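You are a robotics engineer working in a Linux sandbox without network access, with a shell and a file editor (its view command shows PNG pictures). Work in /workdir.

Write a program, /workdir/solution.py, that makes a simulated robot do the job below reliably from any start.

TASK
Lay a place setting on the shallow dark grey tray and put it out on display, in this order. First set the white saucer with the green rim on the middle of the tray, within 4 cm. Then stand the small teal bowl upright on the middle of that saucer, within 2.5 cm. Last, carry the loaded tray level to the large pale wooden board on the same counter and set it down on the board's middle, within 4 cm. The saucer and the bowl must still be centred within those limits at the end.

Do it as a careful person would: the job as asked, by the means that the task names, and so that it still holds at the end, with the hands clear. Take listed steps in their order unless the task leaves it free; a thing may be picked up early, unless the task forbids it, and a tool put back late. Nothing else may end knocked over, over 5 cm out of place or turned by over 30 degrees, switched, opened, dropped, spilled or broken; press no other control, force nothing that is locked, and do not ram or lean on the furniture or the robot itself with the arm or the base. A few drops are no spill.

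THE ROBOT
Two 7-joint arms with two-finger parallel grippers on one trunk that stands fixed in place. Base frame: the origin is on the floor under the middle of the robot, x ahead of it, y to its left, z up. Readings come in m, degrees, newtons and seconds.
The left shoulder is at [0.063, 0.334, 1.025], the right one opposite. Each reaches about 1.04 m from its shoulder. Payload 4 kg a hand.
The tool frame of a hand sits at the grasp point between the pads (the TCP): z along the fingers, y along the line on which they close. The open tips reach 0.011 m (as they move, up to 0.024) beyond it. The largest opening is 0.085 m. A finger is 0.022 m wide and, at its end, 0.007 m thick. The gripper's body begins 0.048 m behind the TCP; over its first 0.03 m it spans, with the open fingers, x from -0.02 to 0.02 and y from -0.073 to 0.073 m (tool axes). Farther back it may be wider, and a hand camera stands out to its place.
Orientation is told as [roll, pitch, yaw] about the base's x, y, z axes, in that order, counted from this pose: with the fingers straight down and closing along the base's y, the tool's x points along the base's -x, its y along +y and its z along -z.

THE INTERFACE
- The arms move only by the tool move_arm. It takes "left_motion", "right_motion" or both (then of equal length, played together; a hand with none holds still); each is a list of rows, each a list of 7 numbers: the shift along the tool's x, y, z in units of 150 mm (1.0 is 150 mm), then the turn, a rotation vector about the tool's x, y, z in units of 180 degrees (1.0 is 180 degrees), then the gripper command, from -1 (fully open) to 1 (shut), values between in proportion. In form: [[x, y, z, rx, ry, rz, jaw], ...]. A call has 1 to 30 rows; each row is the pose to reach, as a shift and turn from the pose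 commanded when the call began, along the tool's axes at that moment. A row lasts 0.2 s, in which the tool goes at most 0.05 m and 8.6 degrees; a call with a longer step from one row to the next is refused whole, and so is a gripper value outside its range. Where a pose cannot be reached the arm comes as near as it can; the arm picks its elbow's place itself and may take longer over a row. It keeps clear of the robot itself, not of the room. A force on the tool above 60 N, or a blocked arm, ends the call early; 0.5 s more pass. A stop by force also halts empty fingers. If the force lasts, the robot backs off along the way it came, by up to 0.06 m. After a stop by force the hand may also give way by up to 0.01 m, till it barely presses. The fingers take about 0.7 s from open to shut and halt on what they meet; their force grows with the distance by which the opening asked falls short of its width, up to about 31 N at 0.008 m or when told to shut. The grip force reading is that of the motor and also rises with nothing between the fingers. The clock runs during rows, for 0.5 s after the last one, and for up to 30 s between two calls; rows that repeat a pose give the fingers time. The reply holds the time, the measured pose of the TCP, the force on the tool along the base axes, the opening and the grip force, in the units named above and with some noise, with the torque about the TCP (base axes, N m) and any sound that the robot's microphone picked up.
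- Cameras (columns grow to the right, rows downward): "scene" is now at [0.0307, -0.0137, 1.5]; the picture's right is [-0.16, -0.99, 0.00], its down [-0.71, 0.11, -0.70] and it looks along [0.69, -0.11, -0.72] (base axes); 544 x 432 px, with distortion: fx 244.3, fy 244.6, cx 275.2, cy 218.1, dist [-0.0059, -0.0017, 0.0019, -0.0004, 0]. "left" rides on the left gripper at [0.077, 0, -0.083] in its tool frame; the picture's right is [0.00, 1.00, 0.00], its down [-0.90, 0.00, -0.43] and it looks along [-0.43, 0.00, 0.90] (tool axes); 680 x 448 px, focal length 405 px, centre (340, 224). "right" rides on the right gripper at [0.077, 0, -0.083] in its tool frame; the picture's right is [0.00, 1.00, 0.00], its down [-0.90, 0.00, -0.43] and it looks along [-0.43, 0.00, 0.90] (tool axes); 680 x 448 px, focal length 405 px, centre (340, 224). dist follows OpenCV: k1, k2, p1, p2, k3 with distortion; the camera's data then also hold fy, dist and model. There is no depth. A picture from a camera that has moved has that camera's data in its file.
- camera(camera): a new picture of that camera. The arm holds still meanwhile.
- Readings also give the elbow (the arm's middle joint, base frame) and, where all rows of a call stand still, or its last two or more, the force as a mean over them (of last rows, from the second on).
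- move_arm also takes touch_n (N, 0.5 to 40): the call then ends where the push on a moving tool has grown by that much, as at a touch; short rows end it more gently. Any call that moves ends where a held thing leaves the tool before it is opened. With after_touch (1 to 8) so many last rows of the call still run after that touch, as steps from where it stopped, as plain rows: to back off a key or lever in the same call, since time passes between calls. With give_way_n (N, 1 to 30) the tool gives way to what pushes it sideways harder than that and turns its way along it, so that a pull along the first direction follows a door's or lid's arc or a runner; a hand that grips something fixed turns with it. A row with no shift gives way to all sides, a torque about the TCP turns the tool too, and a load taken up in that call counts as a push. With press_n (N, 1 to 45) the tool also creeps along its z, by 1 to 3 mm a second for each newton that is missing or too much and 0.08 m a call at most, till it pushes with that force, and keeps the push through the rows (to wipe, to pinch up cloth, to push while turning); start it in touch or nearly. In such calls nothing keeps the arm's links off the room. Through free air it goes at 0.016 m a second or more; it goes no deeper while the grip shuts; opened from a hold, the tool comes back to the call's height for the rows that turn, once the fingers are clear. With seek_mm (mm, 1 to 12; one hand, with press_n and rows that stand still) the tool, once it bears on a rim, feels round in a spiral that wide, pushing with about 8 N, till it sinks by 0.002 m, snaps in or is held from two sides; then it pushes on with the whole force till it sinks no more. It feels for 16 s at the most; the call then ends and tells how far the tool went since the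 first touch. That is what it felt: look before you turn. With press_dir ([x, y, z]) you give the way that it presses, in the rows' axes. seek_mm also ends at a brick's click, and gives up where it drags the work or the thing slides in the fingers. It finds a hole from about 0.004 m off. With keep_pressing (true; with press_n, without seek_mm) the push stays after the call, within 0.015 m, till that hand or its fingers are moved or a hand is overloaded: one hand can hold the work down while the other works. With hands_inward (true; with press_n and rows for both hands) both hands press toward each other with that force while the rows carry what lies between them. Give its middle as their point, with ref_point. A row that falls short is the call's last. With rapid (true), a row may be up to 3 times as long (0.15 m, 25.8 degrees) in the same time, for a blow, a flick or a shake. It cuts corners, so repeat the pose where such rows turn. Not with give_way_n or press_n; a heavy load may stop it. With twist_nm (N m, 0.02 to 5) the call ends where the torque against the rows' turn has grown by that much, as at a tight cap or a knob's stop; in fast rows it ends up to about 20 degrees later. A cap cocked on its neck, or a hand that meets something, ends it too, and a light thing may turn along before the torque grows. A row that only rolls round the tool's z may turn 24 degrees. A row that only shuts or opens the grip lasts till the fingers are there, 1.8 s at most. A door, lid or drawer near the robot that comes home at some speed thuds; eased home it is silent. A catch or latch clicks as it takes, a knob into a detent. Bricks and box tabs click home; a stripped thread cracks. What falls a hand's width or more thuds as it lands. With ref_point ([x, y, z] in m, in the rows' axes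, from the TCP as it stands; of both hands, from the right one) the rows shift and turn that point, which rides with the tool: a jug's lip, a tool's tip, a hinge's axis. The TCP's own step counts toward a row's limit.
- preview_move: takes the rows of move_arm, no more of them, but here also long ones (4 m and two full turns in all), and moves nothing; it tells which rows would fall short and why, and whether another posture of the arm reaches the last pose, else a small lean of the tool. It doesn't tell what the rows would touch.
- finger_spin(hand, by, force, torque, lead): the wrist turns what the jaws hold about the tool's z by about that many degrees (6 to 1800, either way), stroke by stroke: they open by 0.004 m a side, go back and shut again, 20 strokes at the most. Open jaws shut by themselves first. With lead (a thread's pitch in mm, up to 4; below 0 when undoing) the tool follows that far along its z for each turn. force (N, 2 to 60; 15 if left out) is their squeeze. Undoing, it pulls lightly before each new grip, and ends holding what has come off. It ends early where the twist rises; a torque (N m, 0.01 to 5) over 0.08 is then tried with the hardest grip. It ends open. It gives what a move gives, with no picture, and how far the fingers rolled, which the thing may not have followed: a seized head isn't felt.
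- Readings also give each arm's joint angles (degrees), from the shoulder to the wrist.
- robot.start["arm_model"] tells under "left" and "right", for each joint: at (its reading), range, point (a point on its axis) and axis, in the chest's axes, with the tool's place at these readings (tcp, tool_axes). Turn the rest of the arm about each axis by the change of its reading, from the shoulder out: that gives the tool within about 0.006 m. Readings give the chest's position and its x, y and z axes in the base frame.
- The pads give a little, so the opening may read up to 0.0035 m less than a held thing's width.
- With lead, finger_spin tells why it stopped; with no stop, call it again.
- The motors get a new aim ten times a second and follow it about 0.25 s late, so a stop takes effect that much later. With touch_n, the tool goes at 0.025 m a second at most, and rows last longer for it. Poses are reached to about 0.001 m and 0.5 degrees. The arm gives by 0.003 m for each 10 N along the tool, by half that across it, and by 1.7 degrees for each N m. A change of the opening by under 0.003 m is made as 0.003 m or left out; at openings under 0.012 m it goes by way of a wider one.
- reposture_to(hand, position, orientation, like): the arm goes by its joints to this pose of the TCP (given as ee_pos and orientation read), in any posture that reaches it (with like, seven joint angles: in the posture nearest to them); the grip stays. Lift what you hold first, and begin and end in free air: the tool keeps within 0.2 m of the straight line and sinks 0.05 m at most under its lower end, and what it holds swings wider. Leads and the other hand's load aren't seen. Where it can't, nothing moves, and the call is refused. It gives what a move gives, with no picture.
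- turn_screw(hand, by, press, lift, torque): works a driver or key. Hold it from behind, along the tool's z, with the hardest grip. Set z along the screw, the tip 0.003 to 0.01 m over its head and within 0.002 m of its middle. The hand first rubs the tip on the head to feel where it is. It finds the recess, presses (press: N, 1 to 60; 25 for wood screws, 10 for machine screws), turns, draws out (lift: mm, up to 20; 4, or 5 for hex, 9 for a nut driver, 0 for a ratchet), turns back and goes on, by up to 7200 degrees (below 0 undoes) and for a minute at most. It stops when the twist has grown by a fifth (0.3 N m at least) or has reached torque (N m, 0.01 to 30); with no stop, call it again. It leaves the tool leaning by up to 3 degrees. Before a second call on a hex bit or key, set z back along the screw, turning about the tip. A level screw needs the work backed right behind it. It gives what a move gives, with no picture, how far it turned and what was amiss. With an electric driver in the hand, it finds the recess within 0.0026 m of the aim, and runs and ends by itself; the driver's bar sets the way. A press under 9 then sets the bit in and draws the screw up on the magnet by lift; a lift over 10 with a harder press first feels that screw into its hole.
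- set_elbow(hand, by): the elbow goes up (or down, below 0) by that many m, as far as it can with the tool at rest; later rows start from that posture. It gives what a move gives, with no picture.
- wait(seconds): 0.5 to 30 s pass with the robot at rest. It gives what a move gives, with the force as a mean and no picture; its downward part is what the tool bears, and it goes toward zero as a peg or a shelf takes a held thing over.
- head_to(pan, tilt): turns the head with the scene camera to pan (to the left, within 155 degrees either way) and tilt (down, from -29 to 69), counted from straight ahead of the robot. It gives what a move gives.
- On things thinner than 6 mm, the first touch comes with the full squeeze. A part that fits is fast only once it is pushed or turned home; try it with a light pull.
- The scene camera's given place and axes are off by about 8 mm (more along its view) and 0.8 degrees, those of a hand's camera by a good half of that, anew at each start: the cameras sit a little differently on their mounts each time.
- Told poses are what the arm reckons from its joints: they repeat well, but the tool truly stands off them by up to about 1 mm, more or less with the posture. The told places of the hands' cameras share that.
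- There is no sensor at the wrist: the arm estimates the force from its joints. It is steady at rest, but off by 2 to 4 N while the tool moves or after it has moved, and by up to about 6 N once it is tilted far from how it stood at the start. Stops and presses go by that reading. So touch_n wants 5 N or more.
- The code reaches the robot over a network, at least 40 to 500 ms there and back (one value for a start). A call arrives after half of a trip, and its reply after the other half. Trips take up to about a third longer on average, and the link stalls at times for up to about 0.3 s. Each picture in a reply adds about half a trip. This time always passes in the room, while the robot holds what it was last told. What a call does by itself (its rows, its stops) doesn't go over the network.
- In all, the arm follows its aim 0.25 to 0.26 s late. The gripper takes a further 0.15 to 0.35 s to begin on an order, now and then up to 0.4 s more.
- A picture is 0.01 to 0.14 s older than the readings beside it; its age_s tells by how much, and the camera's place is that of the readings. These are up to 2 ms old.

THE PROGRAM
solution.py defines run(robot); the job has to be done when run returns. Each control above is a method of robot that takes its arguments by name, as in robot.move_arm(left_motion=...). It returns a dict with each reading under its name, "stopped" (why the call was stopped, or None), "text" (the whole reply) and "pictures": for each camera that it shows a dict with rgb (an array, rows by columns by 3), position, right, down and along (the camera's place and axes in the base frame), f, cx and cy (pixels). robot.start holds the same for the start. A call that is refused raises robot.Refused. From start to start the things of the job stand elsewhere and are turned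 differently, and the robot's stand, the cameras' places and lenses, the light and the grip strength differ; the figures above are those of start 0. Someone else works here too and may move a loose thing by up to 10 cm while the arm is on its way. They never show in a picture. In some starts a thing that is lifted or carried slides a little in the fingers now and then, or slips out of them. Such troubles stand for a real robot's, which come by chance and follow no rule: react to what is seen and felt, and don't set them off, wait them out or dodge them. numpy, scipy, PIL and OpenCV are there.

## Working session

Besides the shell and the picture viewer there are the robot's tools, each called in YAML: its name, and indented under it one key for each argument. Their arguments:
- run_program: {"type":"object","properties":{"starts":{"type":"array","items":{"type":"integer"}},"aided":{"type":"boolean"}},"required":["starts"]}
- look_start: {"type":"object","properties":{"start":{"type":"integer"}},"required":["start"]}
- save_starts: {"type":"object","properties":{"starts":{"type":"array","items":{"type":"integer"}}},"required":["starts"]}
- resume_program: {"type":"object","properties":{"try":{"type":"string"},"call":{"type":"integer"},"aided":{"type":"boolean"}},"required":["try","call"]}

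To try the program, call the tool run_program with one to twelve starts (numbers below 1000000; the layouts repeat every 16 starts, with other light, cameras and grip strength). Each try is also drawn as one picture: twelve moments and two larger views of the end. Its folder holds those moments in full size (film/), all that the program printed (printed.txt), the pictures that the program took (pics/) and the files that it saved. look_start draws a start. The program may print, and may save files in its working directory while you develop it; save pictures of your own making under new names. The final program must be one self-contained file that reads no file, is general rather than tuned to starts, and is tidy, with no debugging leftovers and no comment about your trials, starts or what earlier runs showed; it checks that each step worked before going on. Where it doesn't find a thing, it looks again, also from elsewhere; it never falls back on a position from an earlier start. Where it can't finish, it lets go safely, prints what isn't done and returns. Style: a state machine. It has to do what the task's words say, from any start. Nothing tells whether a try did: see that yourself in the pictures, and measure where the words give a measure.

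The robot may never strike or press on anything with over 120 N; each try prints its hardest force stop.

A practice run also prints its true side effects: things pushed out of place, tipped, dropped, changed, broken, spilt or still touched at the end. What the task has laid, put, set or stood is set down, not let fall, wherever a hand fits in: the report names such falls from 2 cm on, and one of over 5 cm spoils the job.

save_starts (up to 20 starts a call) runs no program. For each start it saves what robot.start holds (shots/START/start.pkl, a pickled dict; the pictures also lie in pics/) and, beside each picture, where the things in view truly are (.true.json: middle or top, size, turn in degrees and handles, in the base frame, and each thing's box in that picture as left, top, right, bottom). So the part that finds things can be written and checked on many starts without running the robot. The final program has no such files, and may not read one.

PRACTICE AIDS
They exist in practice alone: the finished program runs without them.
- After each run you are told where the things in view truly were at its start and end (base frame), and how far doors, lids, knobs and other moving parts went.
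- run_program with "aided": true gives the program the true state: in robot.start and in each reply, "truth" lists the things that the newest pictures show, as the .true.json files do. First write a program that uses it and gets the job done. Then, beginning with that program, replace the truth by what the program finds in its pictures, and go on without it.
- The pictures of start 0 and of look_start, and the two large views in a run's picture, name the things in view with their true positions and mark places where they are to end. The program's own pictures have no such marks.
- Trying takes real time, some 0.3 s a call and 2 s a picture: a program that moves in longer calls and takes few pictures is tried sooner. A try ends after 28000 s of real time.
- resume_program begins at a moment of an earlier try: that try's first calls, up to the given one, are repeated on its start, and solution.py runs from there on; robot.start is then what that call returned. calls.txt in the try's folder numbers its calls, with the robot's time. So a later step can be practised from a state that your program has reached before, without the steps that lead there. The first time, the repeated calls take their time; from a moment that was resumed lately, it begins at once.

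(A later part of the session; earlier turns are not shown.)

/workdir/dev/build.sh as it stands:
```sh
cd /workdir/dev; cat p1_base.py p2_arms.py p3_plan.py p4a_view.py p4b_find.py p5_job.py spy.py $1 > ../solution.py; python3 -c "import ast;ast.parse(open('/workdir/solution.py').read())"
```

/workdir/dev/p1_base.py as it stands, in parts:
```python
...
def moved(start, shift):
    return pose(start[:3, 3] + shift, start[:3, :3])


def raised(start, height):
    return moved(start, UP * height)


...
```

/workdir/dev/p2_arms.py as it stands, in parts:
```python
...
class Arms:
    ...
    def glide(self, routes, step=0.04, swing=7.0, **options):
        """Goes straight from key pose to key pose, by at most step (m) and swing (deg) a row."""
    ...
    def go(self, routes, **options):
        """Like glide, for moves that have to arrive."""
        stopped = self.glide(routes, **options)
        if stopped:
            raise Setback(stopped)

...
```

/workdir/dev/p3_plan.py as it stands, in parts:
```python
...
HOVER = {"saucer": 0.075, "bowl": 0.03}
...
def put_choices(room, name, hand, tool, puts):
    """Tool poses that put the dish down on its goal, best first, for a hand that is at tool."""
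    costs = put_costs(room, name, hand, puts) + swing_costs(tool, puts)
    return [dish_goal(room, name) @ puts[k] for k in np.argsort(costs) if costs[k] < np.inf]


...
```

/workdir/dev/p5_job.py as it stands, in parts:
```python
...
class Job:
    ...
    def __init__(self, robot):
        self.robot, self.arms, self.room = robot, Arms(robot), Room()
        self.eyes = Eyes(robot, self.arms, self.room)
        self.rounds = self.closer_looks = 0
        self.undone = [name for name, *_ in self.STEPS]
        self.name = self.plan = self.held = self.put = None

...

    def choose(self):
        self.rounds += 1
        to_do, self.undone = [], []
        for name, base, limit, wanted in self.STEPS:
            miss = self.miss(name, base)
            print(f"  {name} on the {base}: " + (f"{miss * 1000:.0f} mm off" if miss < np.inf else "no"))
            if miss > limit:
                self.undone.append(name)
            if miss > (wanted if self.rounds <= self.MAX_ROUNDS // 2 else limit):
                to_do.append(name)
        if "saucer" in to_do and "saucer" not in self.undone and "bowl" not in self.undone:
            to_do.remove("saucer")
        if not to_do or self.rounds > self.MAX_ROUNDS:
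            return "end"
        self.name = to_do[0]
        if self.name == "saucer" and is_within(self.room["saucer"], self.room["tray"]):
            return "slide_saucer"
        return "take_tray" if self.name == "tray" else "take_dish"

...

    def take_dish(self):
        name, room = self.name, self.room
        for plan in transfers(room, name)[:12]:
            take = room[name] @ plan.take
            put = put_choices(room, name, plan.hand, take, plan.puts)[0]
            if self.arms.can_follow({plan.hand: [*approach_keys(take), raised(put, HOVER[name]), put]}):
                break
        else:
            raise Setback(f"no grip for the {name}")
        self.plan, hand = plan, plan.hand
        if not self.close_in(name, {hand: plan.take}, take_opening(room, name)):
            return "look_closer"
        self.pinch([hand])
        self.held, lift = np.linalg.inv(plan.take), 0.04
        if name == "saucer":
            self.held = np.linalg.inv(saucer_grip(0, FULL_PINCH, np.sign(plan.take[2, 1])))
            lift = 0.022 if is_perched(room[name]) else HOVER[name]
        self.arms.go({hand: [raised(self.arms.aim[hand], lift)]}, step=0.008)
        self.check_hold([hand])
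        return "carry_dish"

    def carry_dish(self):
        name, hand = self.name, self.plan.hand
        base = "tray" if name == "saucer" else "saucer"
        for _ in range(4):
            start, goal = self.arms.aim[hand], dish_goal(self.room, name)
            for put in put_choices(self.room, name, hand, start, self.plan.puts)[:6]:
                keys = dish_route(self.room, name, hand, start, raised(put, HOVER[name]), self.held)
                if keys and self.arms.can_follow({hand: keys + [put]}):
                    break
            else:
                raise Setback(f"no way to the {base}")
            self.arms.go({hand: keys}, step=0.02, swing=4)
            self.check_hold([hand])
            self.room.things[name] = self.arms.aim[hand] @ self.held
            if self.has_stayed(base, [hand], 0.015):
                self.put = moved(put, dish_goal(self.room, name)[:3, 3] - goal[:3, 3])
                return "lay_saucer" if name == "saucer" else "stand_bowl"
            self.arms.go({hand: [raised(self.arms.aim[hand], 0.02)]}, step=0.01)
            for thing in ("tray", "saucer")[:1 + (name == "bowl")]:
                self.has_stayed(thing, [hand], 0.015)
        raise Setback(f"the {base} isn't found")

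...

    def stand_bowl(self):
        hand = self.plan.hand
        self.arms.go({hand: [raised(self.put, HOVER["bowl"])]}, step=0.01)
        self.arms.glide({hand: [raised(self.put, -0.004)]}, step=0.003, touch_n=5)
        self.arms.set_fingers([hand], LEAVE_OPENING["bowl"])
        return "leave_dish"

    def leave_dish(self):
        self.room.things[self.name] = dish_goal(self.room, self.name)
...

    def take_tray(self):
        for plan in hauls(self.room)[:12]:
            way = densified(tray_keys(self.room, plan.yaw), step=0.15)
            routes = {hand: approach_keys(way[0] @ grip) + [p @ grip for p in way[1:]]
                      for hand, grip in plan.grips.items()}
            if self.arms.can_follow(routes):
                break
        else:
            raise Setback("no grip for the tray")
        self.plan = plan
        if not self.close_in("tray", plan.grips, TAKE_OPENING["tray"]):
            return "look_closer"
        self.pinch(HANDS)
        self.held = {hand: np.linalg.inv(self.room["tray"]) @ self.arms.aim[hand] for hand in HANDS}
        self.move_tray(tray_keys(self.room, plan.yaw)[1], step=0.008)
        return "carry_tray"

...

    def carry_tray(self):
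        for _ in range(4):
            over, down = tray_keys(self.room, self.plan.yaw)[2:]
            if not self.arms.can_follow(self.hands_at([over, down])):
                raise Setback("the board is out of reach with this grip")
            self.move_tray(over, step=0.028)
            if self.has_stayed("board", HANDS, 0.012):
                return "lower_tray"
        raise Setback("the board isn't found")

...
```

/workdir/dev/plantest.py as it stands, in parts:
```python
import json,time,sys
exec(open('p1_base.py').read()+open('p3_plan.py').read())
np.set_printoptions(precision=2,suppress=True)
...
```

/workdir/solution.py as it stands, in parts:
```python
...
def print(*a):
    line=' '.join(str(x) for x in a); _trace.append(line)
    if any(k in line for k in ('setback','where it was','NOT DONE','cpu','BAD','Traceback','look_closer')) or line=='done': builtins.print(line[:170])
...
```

```bash
cd /workdir/dev; python3 - <<'E'
def sub(f,a,b):
    s=open(f).read(); assert s.count(a)==1,(f,a,s.count(a)); open(f,'w').write(s.replace(a,b))
sub('p5_job.py','''        self.undone = [name for name, *_ in self.STEPS]
''','''        self.undone = {name for name, *_ in self.STEPS}
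''')
sub('p5_job.py','''    def choose(self):
        self.rounds += 1
        to_do, self.undone = [], []
''','''    def choose(self):
        """Measures all steps and turns to the first that is not done, or not well enough."""
        self.rounds += 1
        to_do, self.undone = [], set()
''')
sub('p5_job.py','self.undone.append(name)','self.undone.add(name)')
sub('p5_job.py','''        if "saucer" in to_do and "saucer" not in self.undone and "bowl" not in self.undone:
            to_do.remove("saucer")
''','''        if "saucer" in to_do and not self.undone & {"saucer", "bowl"}:
            to_do.remove("saucer")  # Within its limit, it is left alone once it bears the bowl.
''')
sub('p5_job.py','''        self.name = to_do[0]
''','''        self.name = to_do[0]
        self.undone.add(self.name)
''')
sub('p5_job.py','''    def stand_bowl(self):
        hand = self.plan.hand
        self.arms.go({hand: [raised(self.put, HOVER["bowl"])]}, step=0.01)
        self.arms.glide({hand: [raised(self.put, -0.004)]}, step=0.003, touch_n=5)
''','''    def stand_bowl(self):
        """Lowers till a touch; one that comes early is tried again more firmly."""
        hand = self.plan.hand
        self.arms.go({hand: [raised(self.put, HOVER["bowl"])]}, step=0.01)
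        for touch in (5, 9):
            if self.arms.aim[hand][2, 3] > self.put[2, 3] + 0.008:
                self.arms.glide({hand: [raised(self.put, -0.004)]}, step=0.003, touch_n=touch)
''')
sub('p5_job.py','''            for thing in ("tray", "saucer")[:1 + (name == "bowl")]:
''','''            for thing in ("tray", "saucer") if name == "bowl" else ("tray",):
''')
sub('p5_job.py','''    def carry_dish(self):
''','''    def carry_dish(self):
        """Brings the dish over its base, and follows the base if that has been moved."""
''')
sub('p5_job.py','''    def take_dish(self):
''','''    def take_dish(self):
        """Pinches the dish by its rim and lifts it."""
''')
sub('p5_job.py','''    def take_tray(self):
''','''    def take_tray(self):
        """Pinches two opposite walls and lifts the tray level to just above the board's height."""
''')
sub('p5_job.py','''    def carry_tray(self):
''','''    def carry_tray(self):
        """Brings the tray over the board, and follows the board if that has been moved."""
''')
sub('p3_plan.py','''    """Tool poses that put the dish down on its goal, best first, for a hand that is at tool."""''','''    """Tool poses that put the dish down on its goal, best first, for a hand that is at tool."""''')
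E
cat > final.sh <<'E'
cd /workdir/dev; cat p1_base.py p2_arms.py p3_plan.py p4a_view.py p4b_find.py p5_job.py | python3 -c "import sys;print(sys.stdin.read().rstrip())" > ../solution.py; python3 -c "import ast;ast.parse(open('/workdir/solution.py').read())"
E
sh final.sh; cd ..; grep -n -i "dbg\|truth\|spy\|open(" solution.py; awk 'length>105' solution.py; wc -l solution.py; grep -n -B3 -A2 "^# ------" solution.py | head -60
```

```text
1379 solution.py
49-    """A step went wrong; looking again and retrying may still get it done."""
50-
51-
52:# ---------------------------------------------------------------------------------- geometry
53-
54-def unit(v):
--
143-    return t * t * (3 - 2 * t)
144-
145-
146:# -------------------------------------------------------------------------------------- arms
147-
148-class Arms:
--
237-        self.play({hand: [self.aim[hand]] * 3 for hand in hands})
238-
239-
240:# ---------------------------------------------------------------------------------- planning
241-
242-def hand_spheres(opening):
--
595-    return min(options, key=lambda option: option[0])
596-
597-
598:# ---------------------------------------------------------------------------------- pictures
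599-
600-BALL = np.array([unit(v) for v in product((-1, 0, 1), repeat=3) if any(v)])
--
758-    return points[votes.argmax(), 0, 0]
759-
760-
761:# ---------------------------------------------------------------------------- finding things
762-
763-RING = np.array([heading(a) for a in range(0, 360, 6)])
--
1036-        return distance(before, frame) + 0.002 * angle_between(before, frame)
1037-
1038-
1039:# ----------------------------------------------------------------------------- state machine
1040-
1041-class Job:
```

run_program:
  starts: [1000,1001,1002,1003,1004,1005,1006,1007]
  aided: false

```text
start 1000: the program ran to its end; ended at 272 s after 141 calls; force stops 0; side effects: none; picture: runs/021_start1000/film.png
truly, at the start (base frame, m): saucer middle [0.47, 0.3, 0.999], turned -90.0 degrees; cookie sheet middle [0.489, 0.039, 0.924], turned 98.0 degrees; dip bowl middle [0.706, 0.327, 0.94], turned -117.0 degrees; spare shelf board middle [0.58, -0.35, 0.929], turned -90.0 degrees; scoop cup middle [0.47, 0.3, 0.952], turned -90.0 degrees; cutlery stack top drawer middle [0.572, 0.434, 0.759], slid to 0.0 (shut 0.0, open 0.41)
truly, at the end (base frame, m): saucer middle [0.576, -0.353, 0.958], turned -101.0 degrees; cookie sheet middle [0.578, -0.352, 0.954], turned 82.0 degrees; dip bowl middle [0.575, -0.354, 0.982], turned -130.0 degrees; spare shelf board middle [0.58, -0.35, 0.929], turned -90.0 degrees; slow cooker off button middle [0.505, 0.785, 0.998], slid to -0.0 (shut 0.0, open 0.002); scoop cup middle [0.47, 0.3, 0.952], turned -90.0 degrees; slow cooker lid middle [0.665, 0.815, 1.152], turned -90.0 degrees
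truly, parts that move: cutlery stack top drawer slides from 0 (shut) to 410 (open) mm: 0 at the start, 0 to 0 on the way, 0 at the end; slow cooker off button slides from 0 (shut) to 2 (open) mm: -0 at the start, -0 to -0 on the way, -0 at the end; end cabinet drawer slides from 0 (shut) to 410 (open) mm: 0 at the start, 0 to 0 on the way, 0 at the end
   0.0 s  set_up
  47.6 s  choose
  saucer on the tray: no
  bowl on the saucer: no
  tray on the board: no
  47.6 s  take_dish
  80.6 s  carry_dish
  84.7 s  lay_saucer
  95.2 s  leave_dish
  98.7 s  look
 102.6 s  choose
  saucer on the tray: 4 mm off
  bowl on the saucer: no
  tray on the board: no
 102.6 s  take_dish
 121.5 s  carry_dish
 126.8 s  stand_bowl
 133.2 s  leave_dish
 136.4 s  look
 143.6 s  choose
  saucer on the tray: 3 mm off
  bowl on the saucer: 1 mm off
  tray on the board: no
 143.6 s  take_tray
 171.2 s  carry_tray
  setback: the board is out of reach with this grip
 171.2 s  let_go
 180.2 s  look_closer
 202.4 s  choose
  saucer on the tray: 4 mm off
  bowl on the saucer: 1 mm off
  tray on the board: no
 202.4 s  take_tray
 238.6 s  carry_tray
 244.1 s  lower_tray
 254.2 s  look
 271.8 s  choose
  saucer on the tray: 6 mm off
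  bowl on the saucer: 4 mm off
  tray on the board: 1 mm off
done

start 1001: the program ran to its end; ended at 367 s after 179 calls; force stops 0; side effects: none; picture: runs/021_start1001/film.png
truly, at the start (base frame, m): saucer middle [0.52, 0.3, 0.999], turned -90.0 degrees; cookie sheet middle [0.661, 0.064, 0.924], turned -104.0 degrees; dip bowl middle [0.654, 0.338, 0.94], turned -132.0 degrees; spare shelf board middle [0.653, -0.372, 0.929], turned -88.0 degrees; scoop cup middle [0.52, 0.3, 0.952], turned -90.0 degrees
truly, at the end (base frame, m): saucer middle [0.651, -0.368, 0.958], turned -88.0 degrees; cookie sheet middle [0.652, -0.372, 0.954], turned -105.0 degrees; dip bowl middle [0.657, -0.367, 0.982], turned -134.0 degrees; spare shelf board middle [0.653, -0.372, 0.929], turned -88.0 degrees; slow cooker off button middle [0.555, 0.784, 0.998], slid to -0.0 (shut 0.0, open 0.002); slow cooker mode button middle [0.553, 0.828, 0.998], slid to -0.0 (shut 0.0, open 0.002); scoop cup middle [0.52, 0.3, 0.952], turned -90.0 degrees
truly, parts that move: slow cooker off button slides from 0 (shut) to 2 (open) mm: -0 at the start, -0 to -0 on the way, -0 at the end; slow cooker mode button slides from 0 (shut) to 2 (open) mm: -0 at the start, -0 to -0 on the way, -0 at the end; cutlery stack top drawer slides from 0 (shut) to 410 (open) mm: 0 at the start, 0 to 0 on the way, 0 at the end; end cabinet drawer slides from 0 (shut) to 410 (open) mm: 0 at the start, 0 to 0 on the way, 0 at the end; cutlery stack middle drawer slides from 0 (shut) to 410 (open) mm: 0 at the start, 0 to 0 on the way, 0 at the end
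   0.0 s  set_up
  55.1 s  choose
  saucer on the tray: no
  bowl on the saucer: no
  tray on the board: no
  55.1 s  take_dish
  87.7 s  carry_dish
  92.3 s  lay_saucer
 103.5 s  leave_dish
 107.3 s  look
 111.8 s  choose
  saucer on the tray: 4 mm off
  bowl on the saucer: no
  tray on the board: no
 111.8 s  take_dish
 133.3 s  carry_dish
 138.0 s  stand_bowl
 145.7 s  leave_dish
 149.3 s  look
 156.2 s  choose
  saucer on the tray: 5 mm off
  bowl on the saucer: 8 mm off
  tray on the board: no
 156.2 s  take_tray
  setback: stopped in row 7 (left hand): the held thing left the tool; the commanded pose is now the measured one
 184.5 s  let_go
 193.0 s  look_closer
 216.3 s  choose
  saucer on the tray: 5 mm off
  bowl on the saucer: 5 mm off
  tray on the board: no
 216.3 s  take_tray
  setback: stopped in row 8 (left hand): the held thing left the tool; the commanded pose is now the measured one
 255.5 s  let_go
 264.3 s  look_closer
 292.1 s  choose
  saucer on the tray: 5 mm off
  bowl on the saucer: 5 mm off
  tray on the board: no
 292.1 s  take_tray
 333.0 s  carry_tray
 339.4 s  lower_tray
 352.6 s  look
 366.5 s  choose
  saucer on the tray: 8 mm off
  bowl on the saucer: 9 mm off
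  tray on the board: 2 mm off
done

start 1002: the program ran to its end; ended at 216 s after 100 calls; force stops 0; side effects: none; picture: runs/021_start1002/film.png
truly, at the start (base frame, m): saucer middle [0.52, 0.25, 0.999], turned -90.0 degrees; cookie sheet middle [0.582, -0.032, 0.924], turned 96.0 degrees; dip bowl middle [0.736, 0.468, 0.94], turned -149.0 degrees; spare shelf board middle [0.672, -0.42, 0.929], turned -1.0 degrees; scoop cup middle [0.52, 0.25, 0.952], turned -90.0 degrees
truly, at the end (base frame, m): saucer middle [0.67, -0.425, 0.958], turned -135.0 degrees; cookie sheet middle [0.672, -0.423, 0.954], turned 52.0 degrees; dip bowl middle [0.67, -0.428, 0.982], turned 164.0 degrees; spare shelf board middle [0.672, -0.42, 0.929], turned -1.0 degrees; slow cooker off button middle [0.555, 0.734, 0.998], slid to -0.0 (shut 0.0, open 0.002); slow cooker mode button middle [0.553, 0.778, 0.998], slid to -0.0 (shut 0.0, open 0.002); slow cooker lid middle [0.715, 0.765, 1.152], turned -90.0 degrees
truly, parts that move: slow cooker off button slides from 0 (shut) to 2 (open) mm: -0 at the start, -0 to -0 on the way, -0 at the end; slow cooker mode button slides from 0 (shut) to 2 (open) mm: -0 at the start, -0 to -0 on the way, -0 at the end; cutlery stack top drawer slides from 0 (shut) to 410 (open) mm: 0 at the start, 0 to 0 on the way, 0 at the end; end cabinet drawer slides from 0 (shut) to 410 (open) mm: 0 at the start, 0 to 0 on the way, 0 at the end; cutlery stack middle drawer slides from 0 (shut) to 410 (open) mm: 0 at the start, 0 to 0 on the way, 0 at the end
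   0.0 s  set_up
  52.4 s  choose
  saucer on the tray: no
  bowl on the saucer: no
  tray on the board: no
  52.4 s  take_dish
  84.4 s  carry_dish
  89.7 s  lay_saucer
 100.8 s  leave_dish
 104.4 s  look
 108.5 s  choose
  saucer on the tray: 4 mm off
  bowl on the saucer: no
  tray on the board: no
 108.5 s  take_dish
 128.4 s  carry_dish
 135.6 s  stand_bowl
 142.7 s  leave_dish
 146.1 s  look
 155.1 s  choose
  saucer on the tray: 3 mm off
  bowl on the saucer: 5 mm off
  tray on the board: no
 155.1 s  take_tray
 184.6 s  carry_tray
 190.6 s  lower_tray
 200.0 s  look
 215.1 s  choose
  saucer on the tray: 7 mm off
  bowl on the saucer: 10 mm off
  tray on the board: 5 mm off
done

start 1003: the program ran to its end; ended at 189 s after 103 calls; force stops 0; side effects: none; picture: runs/021_start1003/film.png
truly, at the start (base frame, m): saucer middle [0.47, 0.25, 0.999], turned -90.0 degrees; cookie sheet middle [0.667, 0.059, 0.924], turned -179.0 degrees; dip bowl middle [0.665, 0.363, 0.94], turned 109.0 degrees; spare shelf board middle [0.58, -0.4, 0.929], turned -90.0 degrees; scoop cup middle [0.47, 0.25, 0.952], turned -90.0 degrees
truly, at the end (base frame, m): saucer middle [0.581, -0.404, 0.958], turned -134.0 degrees; cookie sheet middle [0.58, -0.401, 0.954], turned 167.0 degrees; dip bowl middle [0.58, -0.406, 0.982], turned 89.0 degrees; spare shelf board middle [0.58, -0.4, 0.929], turned -90.0 degrees; slow cooker lid middle [0.665, 0.765, 1.152], turned -90.0 degrees; stoneware crock middle [0.665, 0.765, 1.033], turned -87.0 degrees; scoop cup middle [0.47, 0.25, 0.952], turned -90.0 degrees; slow cooker middle [0.66, 0.765, 1.003], turned -87.0 degrees
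truly, parts that move: cutlery stack top drawer slides from 0 (shut) to 410 (open) mm: 0 at the start, 0 to 0 on the way, 0 at the end; end cabinet drawer slides from 0 (shut) to 410 (open) mm: 0 at the start, 0 to 0 on the way, 0 at the end; slow cooker off button slides from 0 (shut) to 2 (open) mm: -0 at the start, -0 to -0 on the way, -0 at the end; cutlery stack middle drawer slides from 0 (shut) to 410 (open) mm: 0 at the start, 0 to 0 on the way, 0 at the end; erase button slides from 0 (shut) to 2 (open) mm: -0 at the start, -0 to -0 on the way, -0 at the end; play button slides from 0 (shut) to 2 (open) mm: -0 at the start, -0 to -0 on the way, -0 at the end
   0.0 s  set_up
  46.7 s  choose
  saucer on the tray: no
  bowl on the saucer: no
  tray on the board: no
  46.7 s  take_dish
  76.2 s  carry_dish
  80.5 s  lay_saucer
  90.3 s  leave_dish
  93.6 s  look
  99.5 s  choose
  saucer on the tray: 1 mm off
  bowl on the saucer: no
  tray on the board: no
  99.5 s  take_dish
 116.8 s  carry_dish
 121.3 s  stand_bowl
 127.1 s  leave_dish
 130.2 s  look
 136.6 s  choose
  saucer on the tray: 2 mm off
  bowl on the saucer: 3 mm off
  tray on the board: no
 136.6 s  take_tray
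 161.7 s  carry_tray
 168.4 s  lower_tray
 178.2 s  look
 189.1 s  choose
  saucer on the tray: 2 mm off
  bowl on the saucer: 4 mm off
  tray on the board: 1 mm off
done

start 1004: the program ran to its end; ended at 226 s after 104 calls; force stops 0; side effects: none; picture: runs/021_start1004/film.png
truly, at the start (base frame, m): saucer middle [0.52, 0.25, 0.999], turned -90.0 degrees; cookie sheet middle [0.559, -0.068, 0.924], turned 95.0 degrees; dip bowl middle [0.608, 0.429, 0.94], turned 38.0 degrees; spare shelf board middle [0.594, -0.424, 0.929], turned 96.0 degrees; scoop cup middle [0.52, 0.25, 0.952], turned -90.0 degrees
truly, at the end (base frame, m): saucer middle [0.596, -0.427, 0.958], turned -102.0 degrees; cookie sheet middle [0.596, -0.424, 0.954], turned 81.0 degrees; dip bowl middle [0.601, -0.431, 0.982], turned 17.0 degrees; spare shelf board middle [0.594, -0.424, 0.929], turned 96.0 degrees; slow cooker lid middle [0.715, 0.765, 1.152], turned -90.0 degrees
truly, parts that move: cutlery stack top drawer slides from 0 (shut) to 410 (open) mm: 0 at the start, 0 to 0 on the way, 0 at the end; end cabinet drawer slides from 0 (shut) to 410 (open) mm: 0 at the start, 0 to 0 on the way, 0 at the end; slow cooker off button slides from 0 (shut) to 2 (open) mm: -0 at the start, -0 to -0 on the way, -0 at the end; cutlery stack middle drawer slides from 0 (shut) to 410 (open) mm: 0 at the start, 0 to 0 on the way, 0 at the end; play button slides from 0 (shut) to 2 (open) mm: -0 at the start, -0 to -0 on the way, -0 at the end; erase button slides from 0 (shut) to 2 (open) mm: -0 at the start, -0 to -0 on the way, -0 at the end
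   0.0 s  set_up
  50.7 s  choose
  saucer on the tray: no
  bowl on the saucer: no
  tray on the board: no
  50.7 s  take_dish
  84.7 s  carry_dish
  89.7 s  lay_saucer
 101.1 s  leave_dish
 104.7 s  look
 108.2 s  choose
  saucer on the tray: 2 mm off
  bowl on the saucer: no
  tray on the board: no
 108.2 s  take_dish
 127.3 s  carry_dish
 135.3 s  stand_bowl
 142.5 s  leave_dish
 145.9 s  look
 154.8 s  choose
  saucer on the tray: 3 mm off
  bowl on the saucer: 8 mm off
  tray on the board: no
 154.8 s  take_tray
 185.1 s  carry_tray
 190.2 s  lower_tray
 201.9 s  look
 225.7 s  choose
  saucer on the tray: 3 mm off
  bowl on the saucer: 12 mm off
  tray on the board: 3 mm off
done

start 1005: the program ran to its end; ended at 255 s after 129 calls; force stops 0; side effects: none; picture: runs/021_start1005/film.png
truly, at the start (base frame, m): saucer middle [0.52, 0.25, 0.999], turned -90.0 degrees; cookie sheet middle [0.54, 0.009, 0.924], turned -80.0 degrees; dip bowl middle [0.674, 0.281, 0.94], turned 56.0 degrees; spare shelf board middle [0.569, -0.424, 0.929], turned -175.0 degrees; scoop cup middle [0.52, 0.25, 0.952], turned -90.0 degrees
truly, at the end (base frame, m): saucer middle [0.57, -0.423, 0.958], turned -60.0 degrees; cookie sheet middle [0.569, -0.423, 0.954], turned -51.0 degrees; dip bowl middle [0.572, -0.422, 0.982], turned 94.0 degrees; spare shelf board middle [0.569, -0.424, 0.929], turned -175.0 degrees; slow cooker lid middle [0.715, 0.765, 1.152], turned -90.0 degrees
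truly, parts that move: cutlery stack top drawer slides from 0 (shut) to 410 (open) mm: 0 at the start, 0 to 0 on the way, 0 at the end; end cabinet drawer slides from 0 (shut) to 410 (open) mm: 0 at the start, 0 to 0 on the way, 0 at the end; slow cooker off button slides from 0 (shut) to 2 (open) mm: -0 at the start, -0 to -0 on the way, -0 at the end; play button slides from 0 (shut) to 2 (open) mm: -0 at the start, -0 to -0 on the way, -0 at the end; erase button slides from 0 (shut) to 2 (open) mm: -0 at the start, -0 to -0 on the way, -0 at the end
   0.0 s  set_up
  49.7 s  choose
  saucer on the tray: no
  bowl on the saucer: no
  tray on the board: no
  49.7 s  take_dish
  83.2 s  carry_dish
  87.4 s  lay_saucer
  97.6 s  leave_dish
 101.2 s  look
 105.2 s  choose
  saucer on the tray: 1 mm off
  bowl on the saucer: no
  tray on the board: no
 105.2 s  take_dish
  the bowl is not where it was
 118.4 s  look_closer
 139.8 s  choose
  saucer on the tray: 1 mm off
  bowl on the saucer: no
  tray on the board: no
 139.8 s  take_dish
 168.4 s  carry_dish
 172.3 s  stand_bowl
 179.4 s  leave_dish
 182.7 s  look
 189.1 s  choose
  saucer on the tray: 1 mm off
  bowl on the saucer: 4 mm off
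  tray on the board: no
 189.1 s  take_tray
 217.5 s  carry_tray
 223.5 s  lower_tray
 232.7 s  look
 254.4 s  choose
  saucer on the tray: 3 mm off
  bowl on the saucer: 3 mm off
  tray on the board: 4 mm off
done

start 1006: the program ran to its end; ended at 220 s after 101 calls; force stops 0; side effects: none; picture: runs/021_start1006/film.png
truly, at the start (base frame, m): saucer middle [0.52, 0.3, 0.999], turned -90.0 degrees; cookie sheet middle [0.566, 0.05, 0.924], turned -25.0 degrees; dip bowl middle [0.773, 0.41, 0.94], turned 175.0 degrees; spare shelf board middle [0.63, -0.35, 0.929], turned -90.0 degrees; scoop cup middle [0.52, 0.3, 0.952], turned -90.0 degrees
truly, at the end (base frame, m): saucer middle [0.634, -0.353, 0.958], turned -76.0 degrees; cookie sheet middle [0.632, -0.351, 0.954], turned -10.0 degrees; dip bowl middle [0.632, -0.353, 0.982], turned -169.0 degrees; spare shelf board middle [0.63, -0.35, 0.929], turned -90.0 degrees; scoop cup middle [0.52, 0.3, 0.952], turned -90.0 degrees
truly, parts that move: cutlery stack top drawer slides from 0 (shut) to 410 (open) mm: 0 at the start, 0 to 0 on the way, 0 at the end; end cabinet drawer slides from 0 (shut) to 410 (open) mm: 0 at the start, 0 to 0 on the way, 0 at the end; slow cooker off button slides from 0 (shut) to 2 (open) mm: -0 at the start, -0 to -0 on the way, -0 at the end; erase button slides from 0 (shut) to 2 (open) mm: -0 at the start, -0 to -0 on the way, -0 at the end; play button slides from 0 (shut) to 2 (open) mm: -0 at the start, -0 to -0 on the way, -0 at the end
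   0.0 s  set_up
  53.4 s  choose
  saucer on the tray: no
  bowl on the saucer: no
  tray on the board: no
  53.4 s  take_dish
  86.2 s  carry_dish
  90.5 s  lay_saucer
 102.1 s  leave_dish
 105.8 s  look
 110.2 s  choose
  saucer on the tray: 4 mm off
  bowl on the saucer: no
  tray on the board: no
 110.2 s  take_dish
 132.7 s  carry_dish
 138.8 s  stand_bowl
 146.1 s  leave_dish
 149.6 s  look
 157.4 s  choose
  saucer on the tray: 3 mm off
  bowl on the saucer: 1 mm off
  tray on the board: no
 157.4 s  take_tray
 185.5 s  carry_tray
 191.3 s  lower_tray
 201.3 s  look
 219.8 s  choose
  saucer on the tray: 1 mm off
  bowl on the saucer: 2 mm off
  tray on the board: 4 mm off
done

start 1007: the program ran to its end; ended at 384 s after 171 calls; force stops 0; side effects: none; picture: runs/021_start1007/film.png
truly, at the start (base frame, m): saucer middle [0.47, 0.35, 0.999], turned -90.0 degrees; cookie sheet middle [0.728, 0.196, 0.924], turned 180.0 degrees; dip bowl middle [0.746, 0.454, 0.94], turned 11.0 degrees; spare shelf board middle [0.505, -0.303, 0.929], turned 175.0 degrees; scoop cup middle [0.47, 0.35, 0.952], turned -90.0 degrees
truly, at the end (base frame, m): saucer middle [0.501, -0.306, 0.958], turned -90.0 degrees; cookie sheet middle [0.502, -0.303, 0.954], turned -167.0 degrees; dip bowl middle [0.505, -0.303, 0.982], turned 20.0 degrees; spare shelf board middle [0.505, -0.303, 0.929], turned 175.0 degrees; scoop cup middle [0.47, 0.35, 0.952], turned -90.0 degrees
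truly, parts that move: end cabinet drawer slides from 0 (shut) to 410 (open) mm: 0 at the start, 0 to 0 on the way, 0 at the end; cutlery stack top drawer slides from 0 (shut) to 410 (open) mm: 0 at the start, 0 to 0 on the way, 0 at the end; erase button slides from 0 (shut) to 2 (open) mm: -0 at the start, -0 to -0 on the way, -0 at the end; play button slides from 0 (shut) to 2 (open) mm: -0 at the start, -0 to -0 on the way, -0 at the end; slow cooker off button slides from 0 (shut) to 2 (open) mm: -0 at the start, -0 to -0 on the way, -0 at the end; cutlery stack middle drawer slides from 0 (shut) to 410 (open) mm: 0 at the start, 0 to 0 on the way, 0 at the end
   0.0 s  set_up
  58.7 s  choose
  saucer on the tray: no
  bowl on the saucer: no
  tray on the board: no
  58.7 s  take_dish
  96.3 s  carry_dish
 101.5 s  lay_saucer
 114.4 s  leave_dish
 118.5 s  look
 126.4 s  choose
  saucer on the tray: 5 mm off
  bowl on the saucer: no
  tray on the board: no
 126.4 s  take_dish
  the bowl is not where it was
 142.9 s  look_closer
 169.1 s  choose
  saucer on the tray: 4 mm off
  bowl on the saucer: no
  tray on the board: no
 169.1 s  take_dish
 202.0 s  carry_dish
 206.8 s  stand_bowl
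 215.0 s  leave_dish
 218.7 s  look
 226.5 s  choose
  saucer on the tray: 7 mm off
  bowl on the saucer: 9 mm off
  tray on the board: no
 226.5 s  take_tray
  setback: stopped in row 7 (left hand): the held thing left the tool; the commanded pose is now the measured one
 259.0 s  let_go
 268.2 s  look_closer
 297.7 s  choose
  saucer on the tray: 3 mm off
  bowl on the saucer: 5 mm off
  tray on the board: no
 297.7 s  take_tray
 340.2 s  carry_tray
 350.5 s  lower_tray
 364.6 s  look
 383.4 s  choose
  saucer on the tray: 5 mm off
  bowl on the saucer: 6 mm off
  tray on the board: 4 mm off
done
```

```bash
cd /workdir; ls; wc -l solution.py; md5sum solution.py; grep -n -i -E "spy|DBG|truth|open\(" solution.py | head
```

```text
dev
pics
runs
shots
solution.py
start0
1379 solution.py
3c735910b06af5a8105c7bbd19b502a2  solution.py
```

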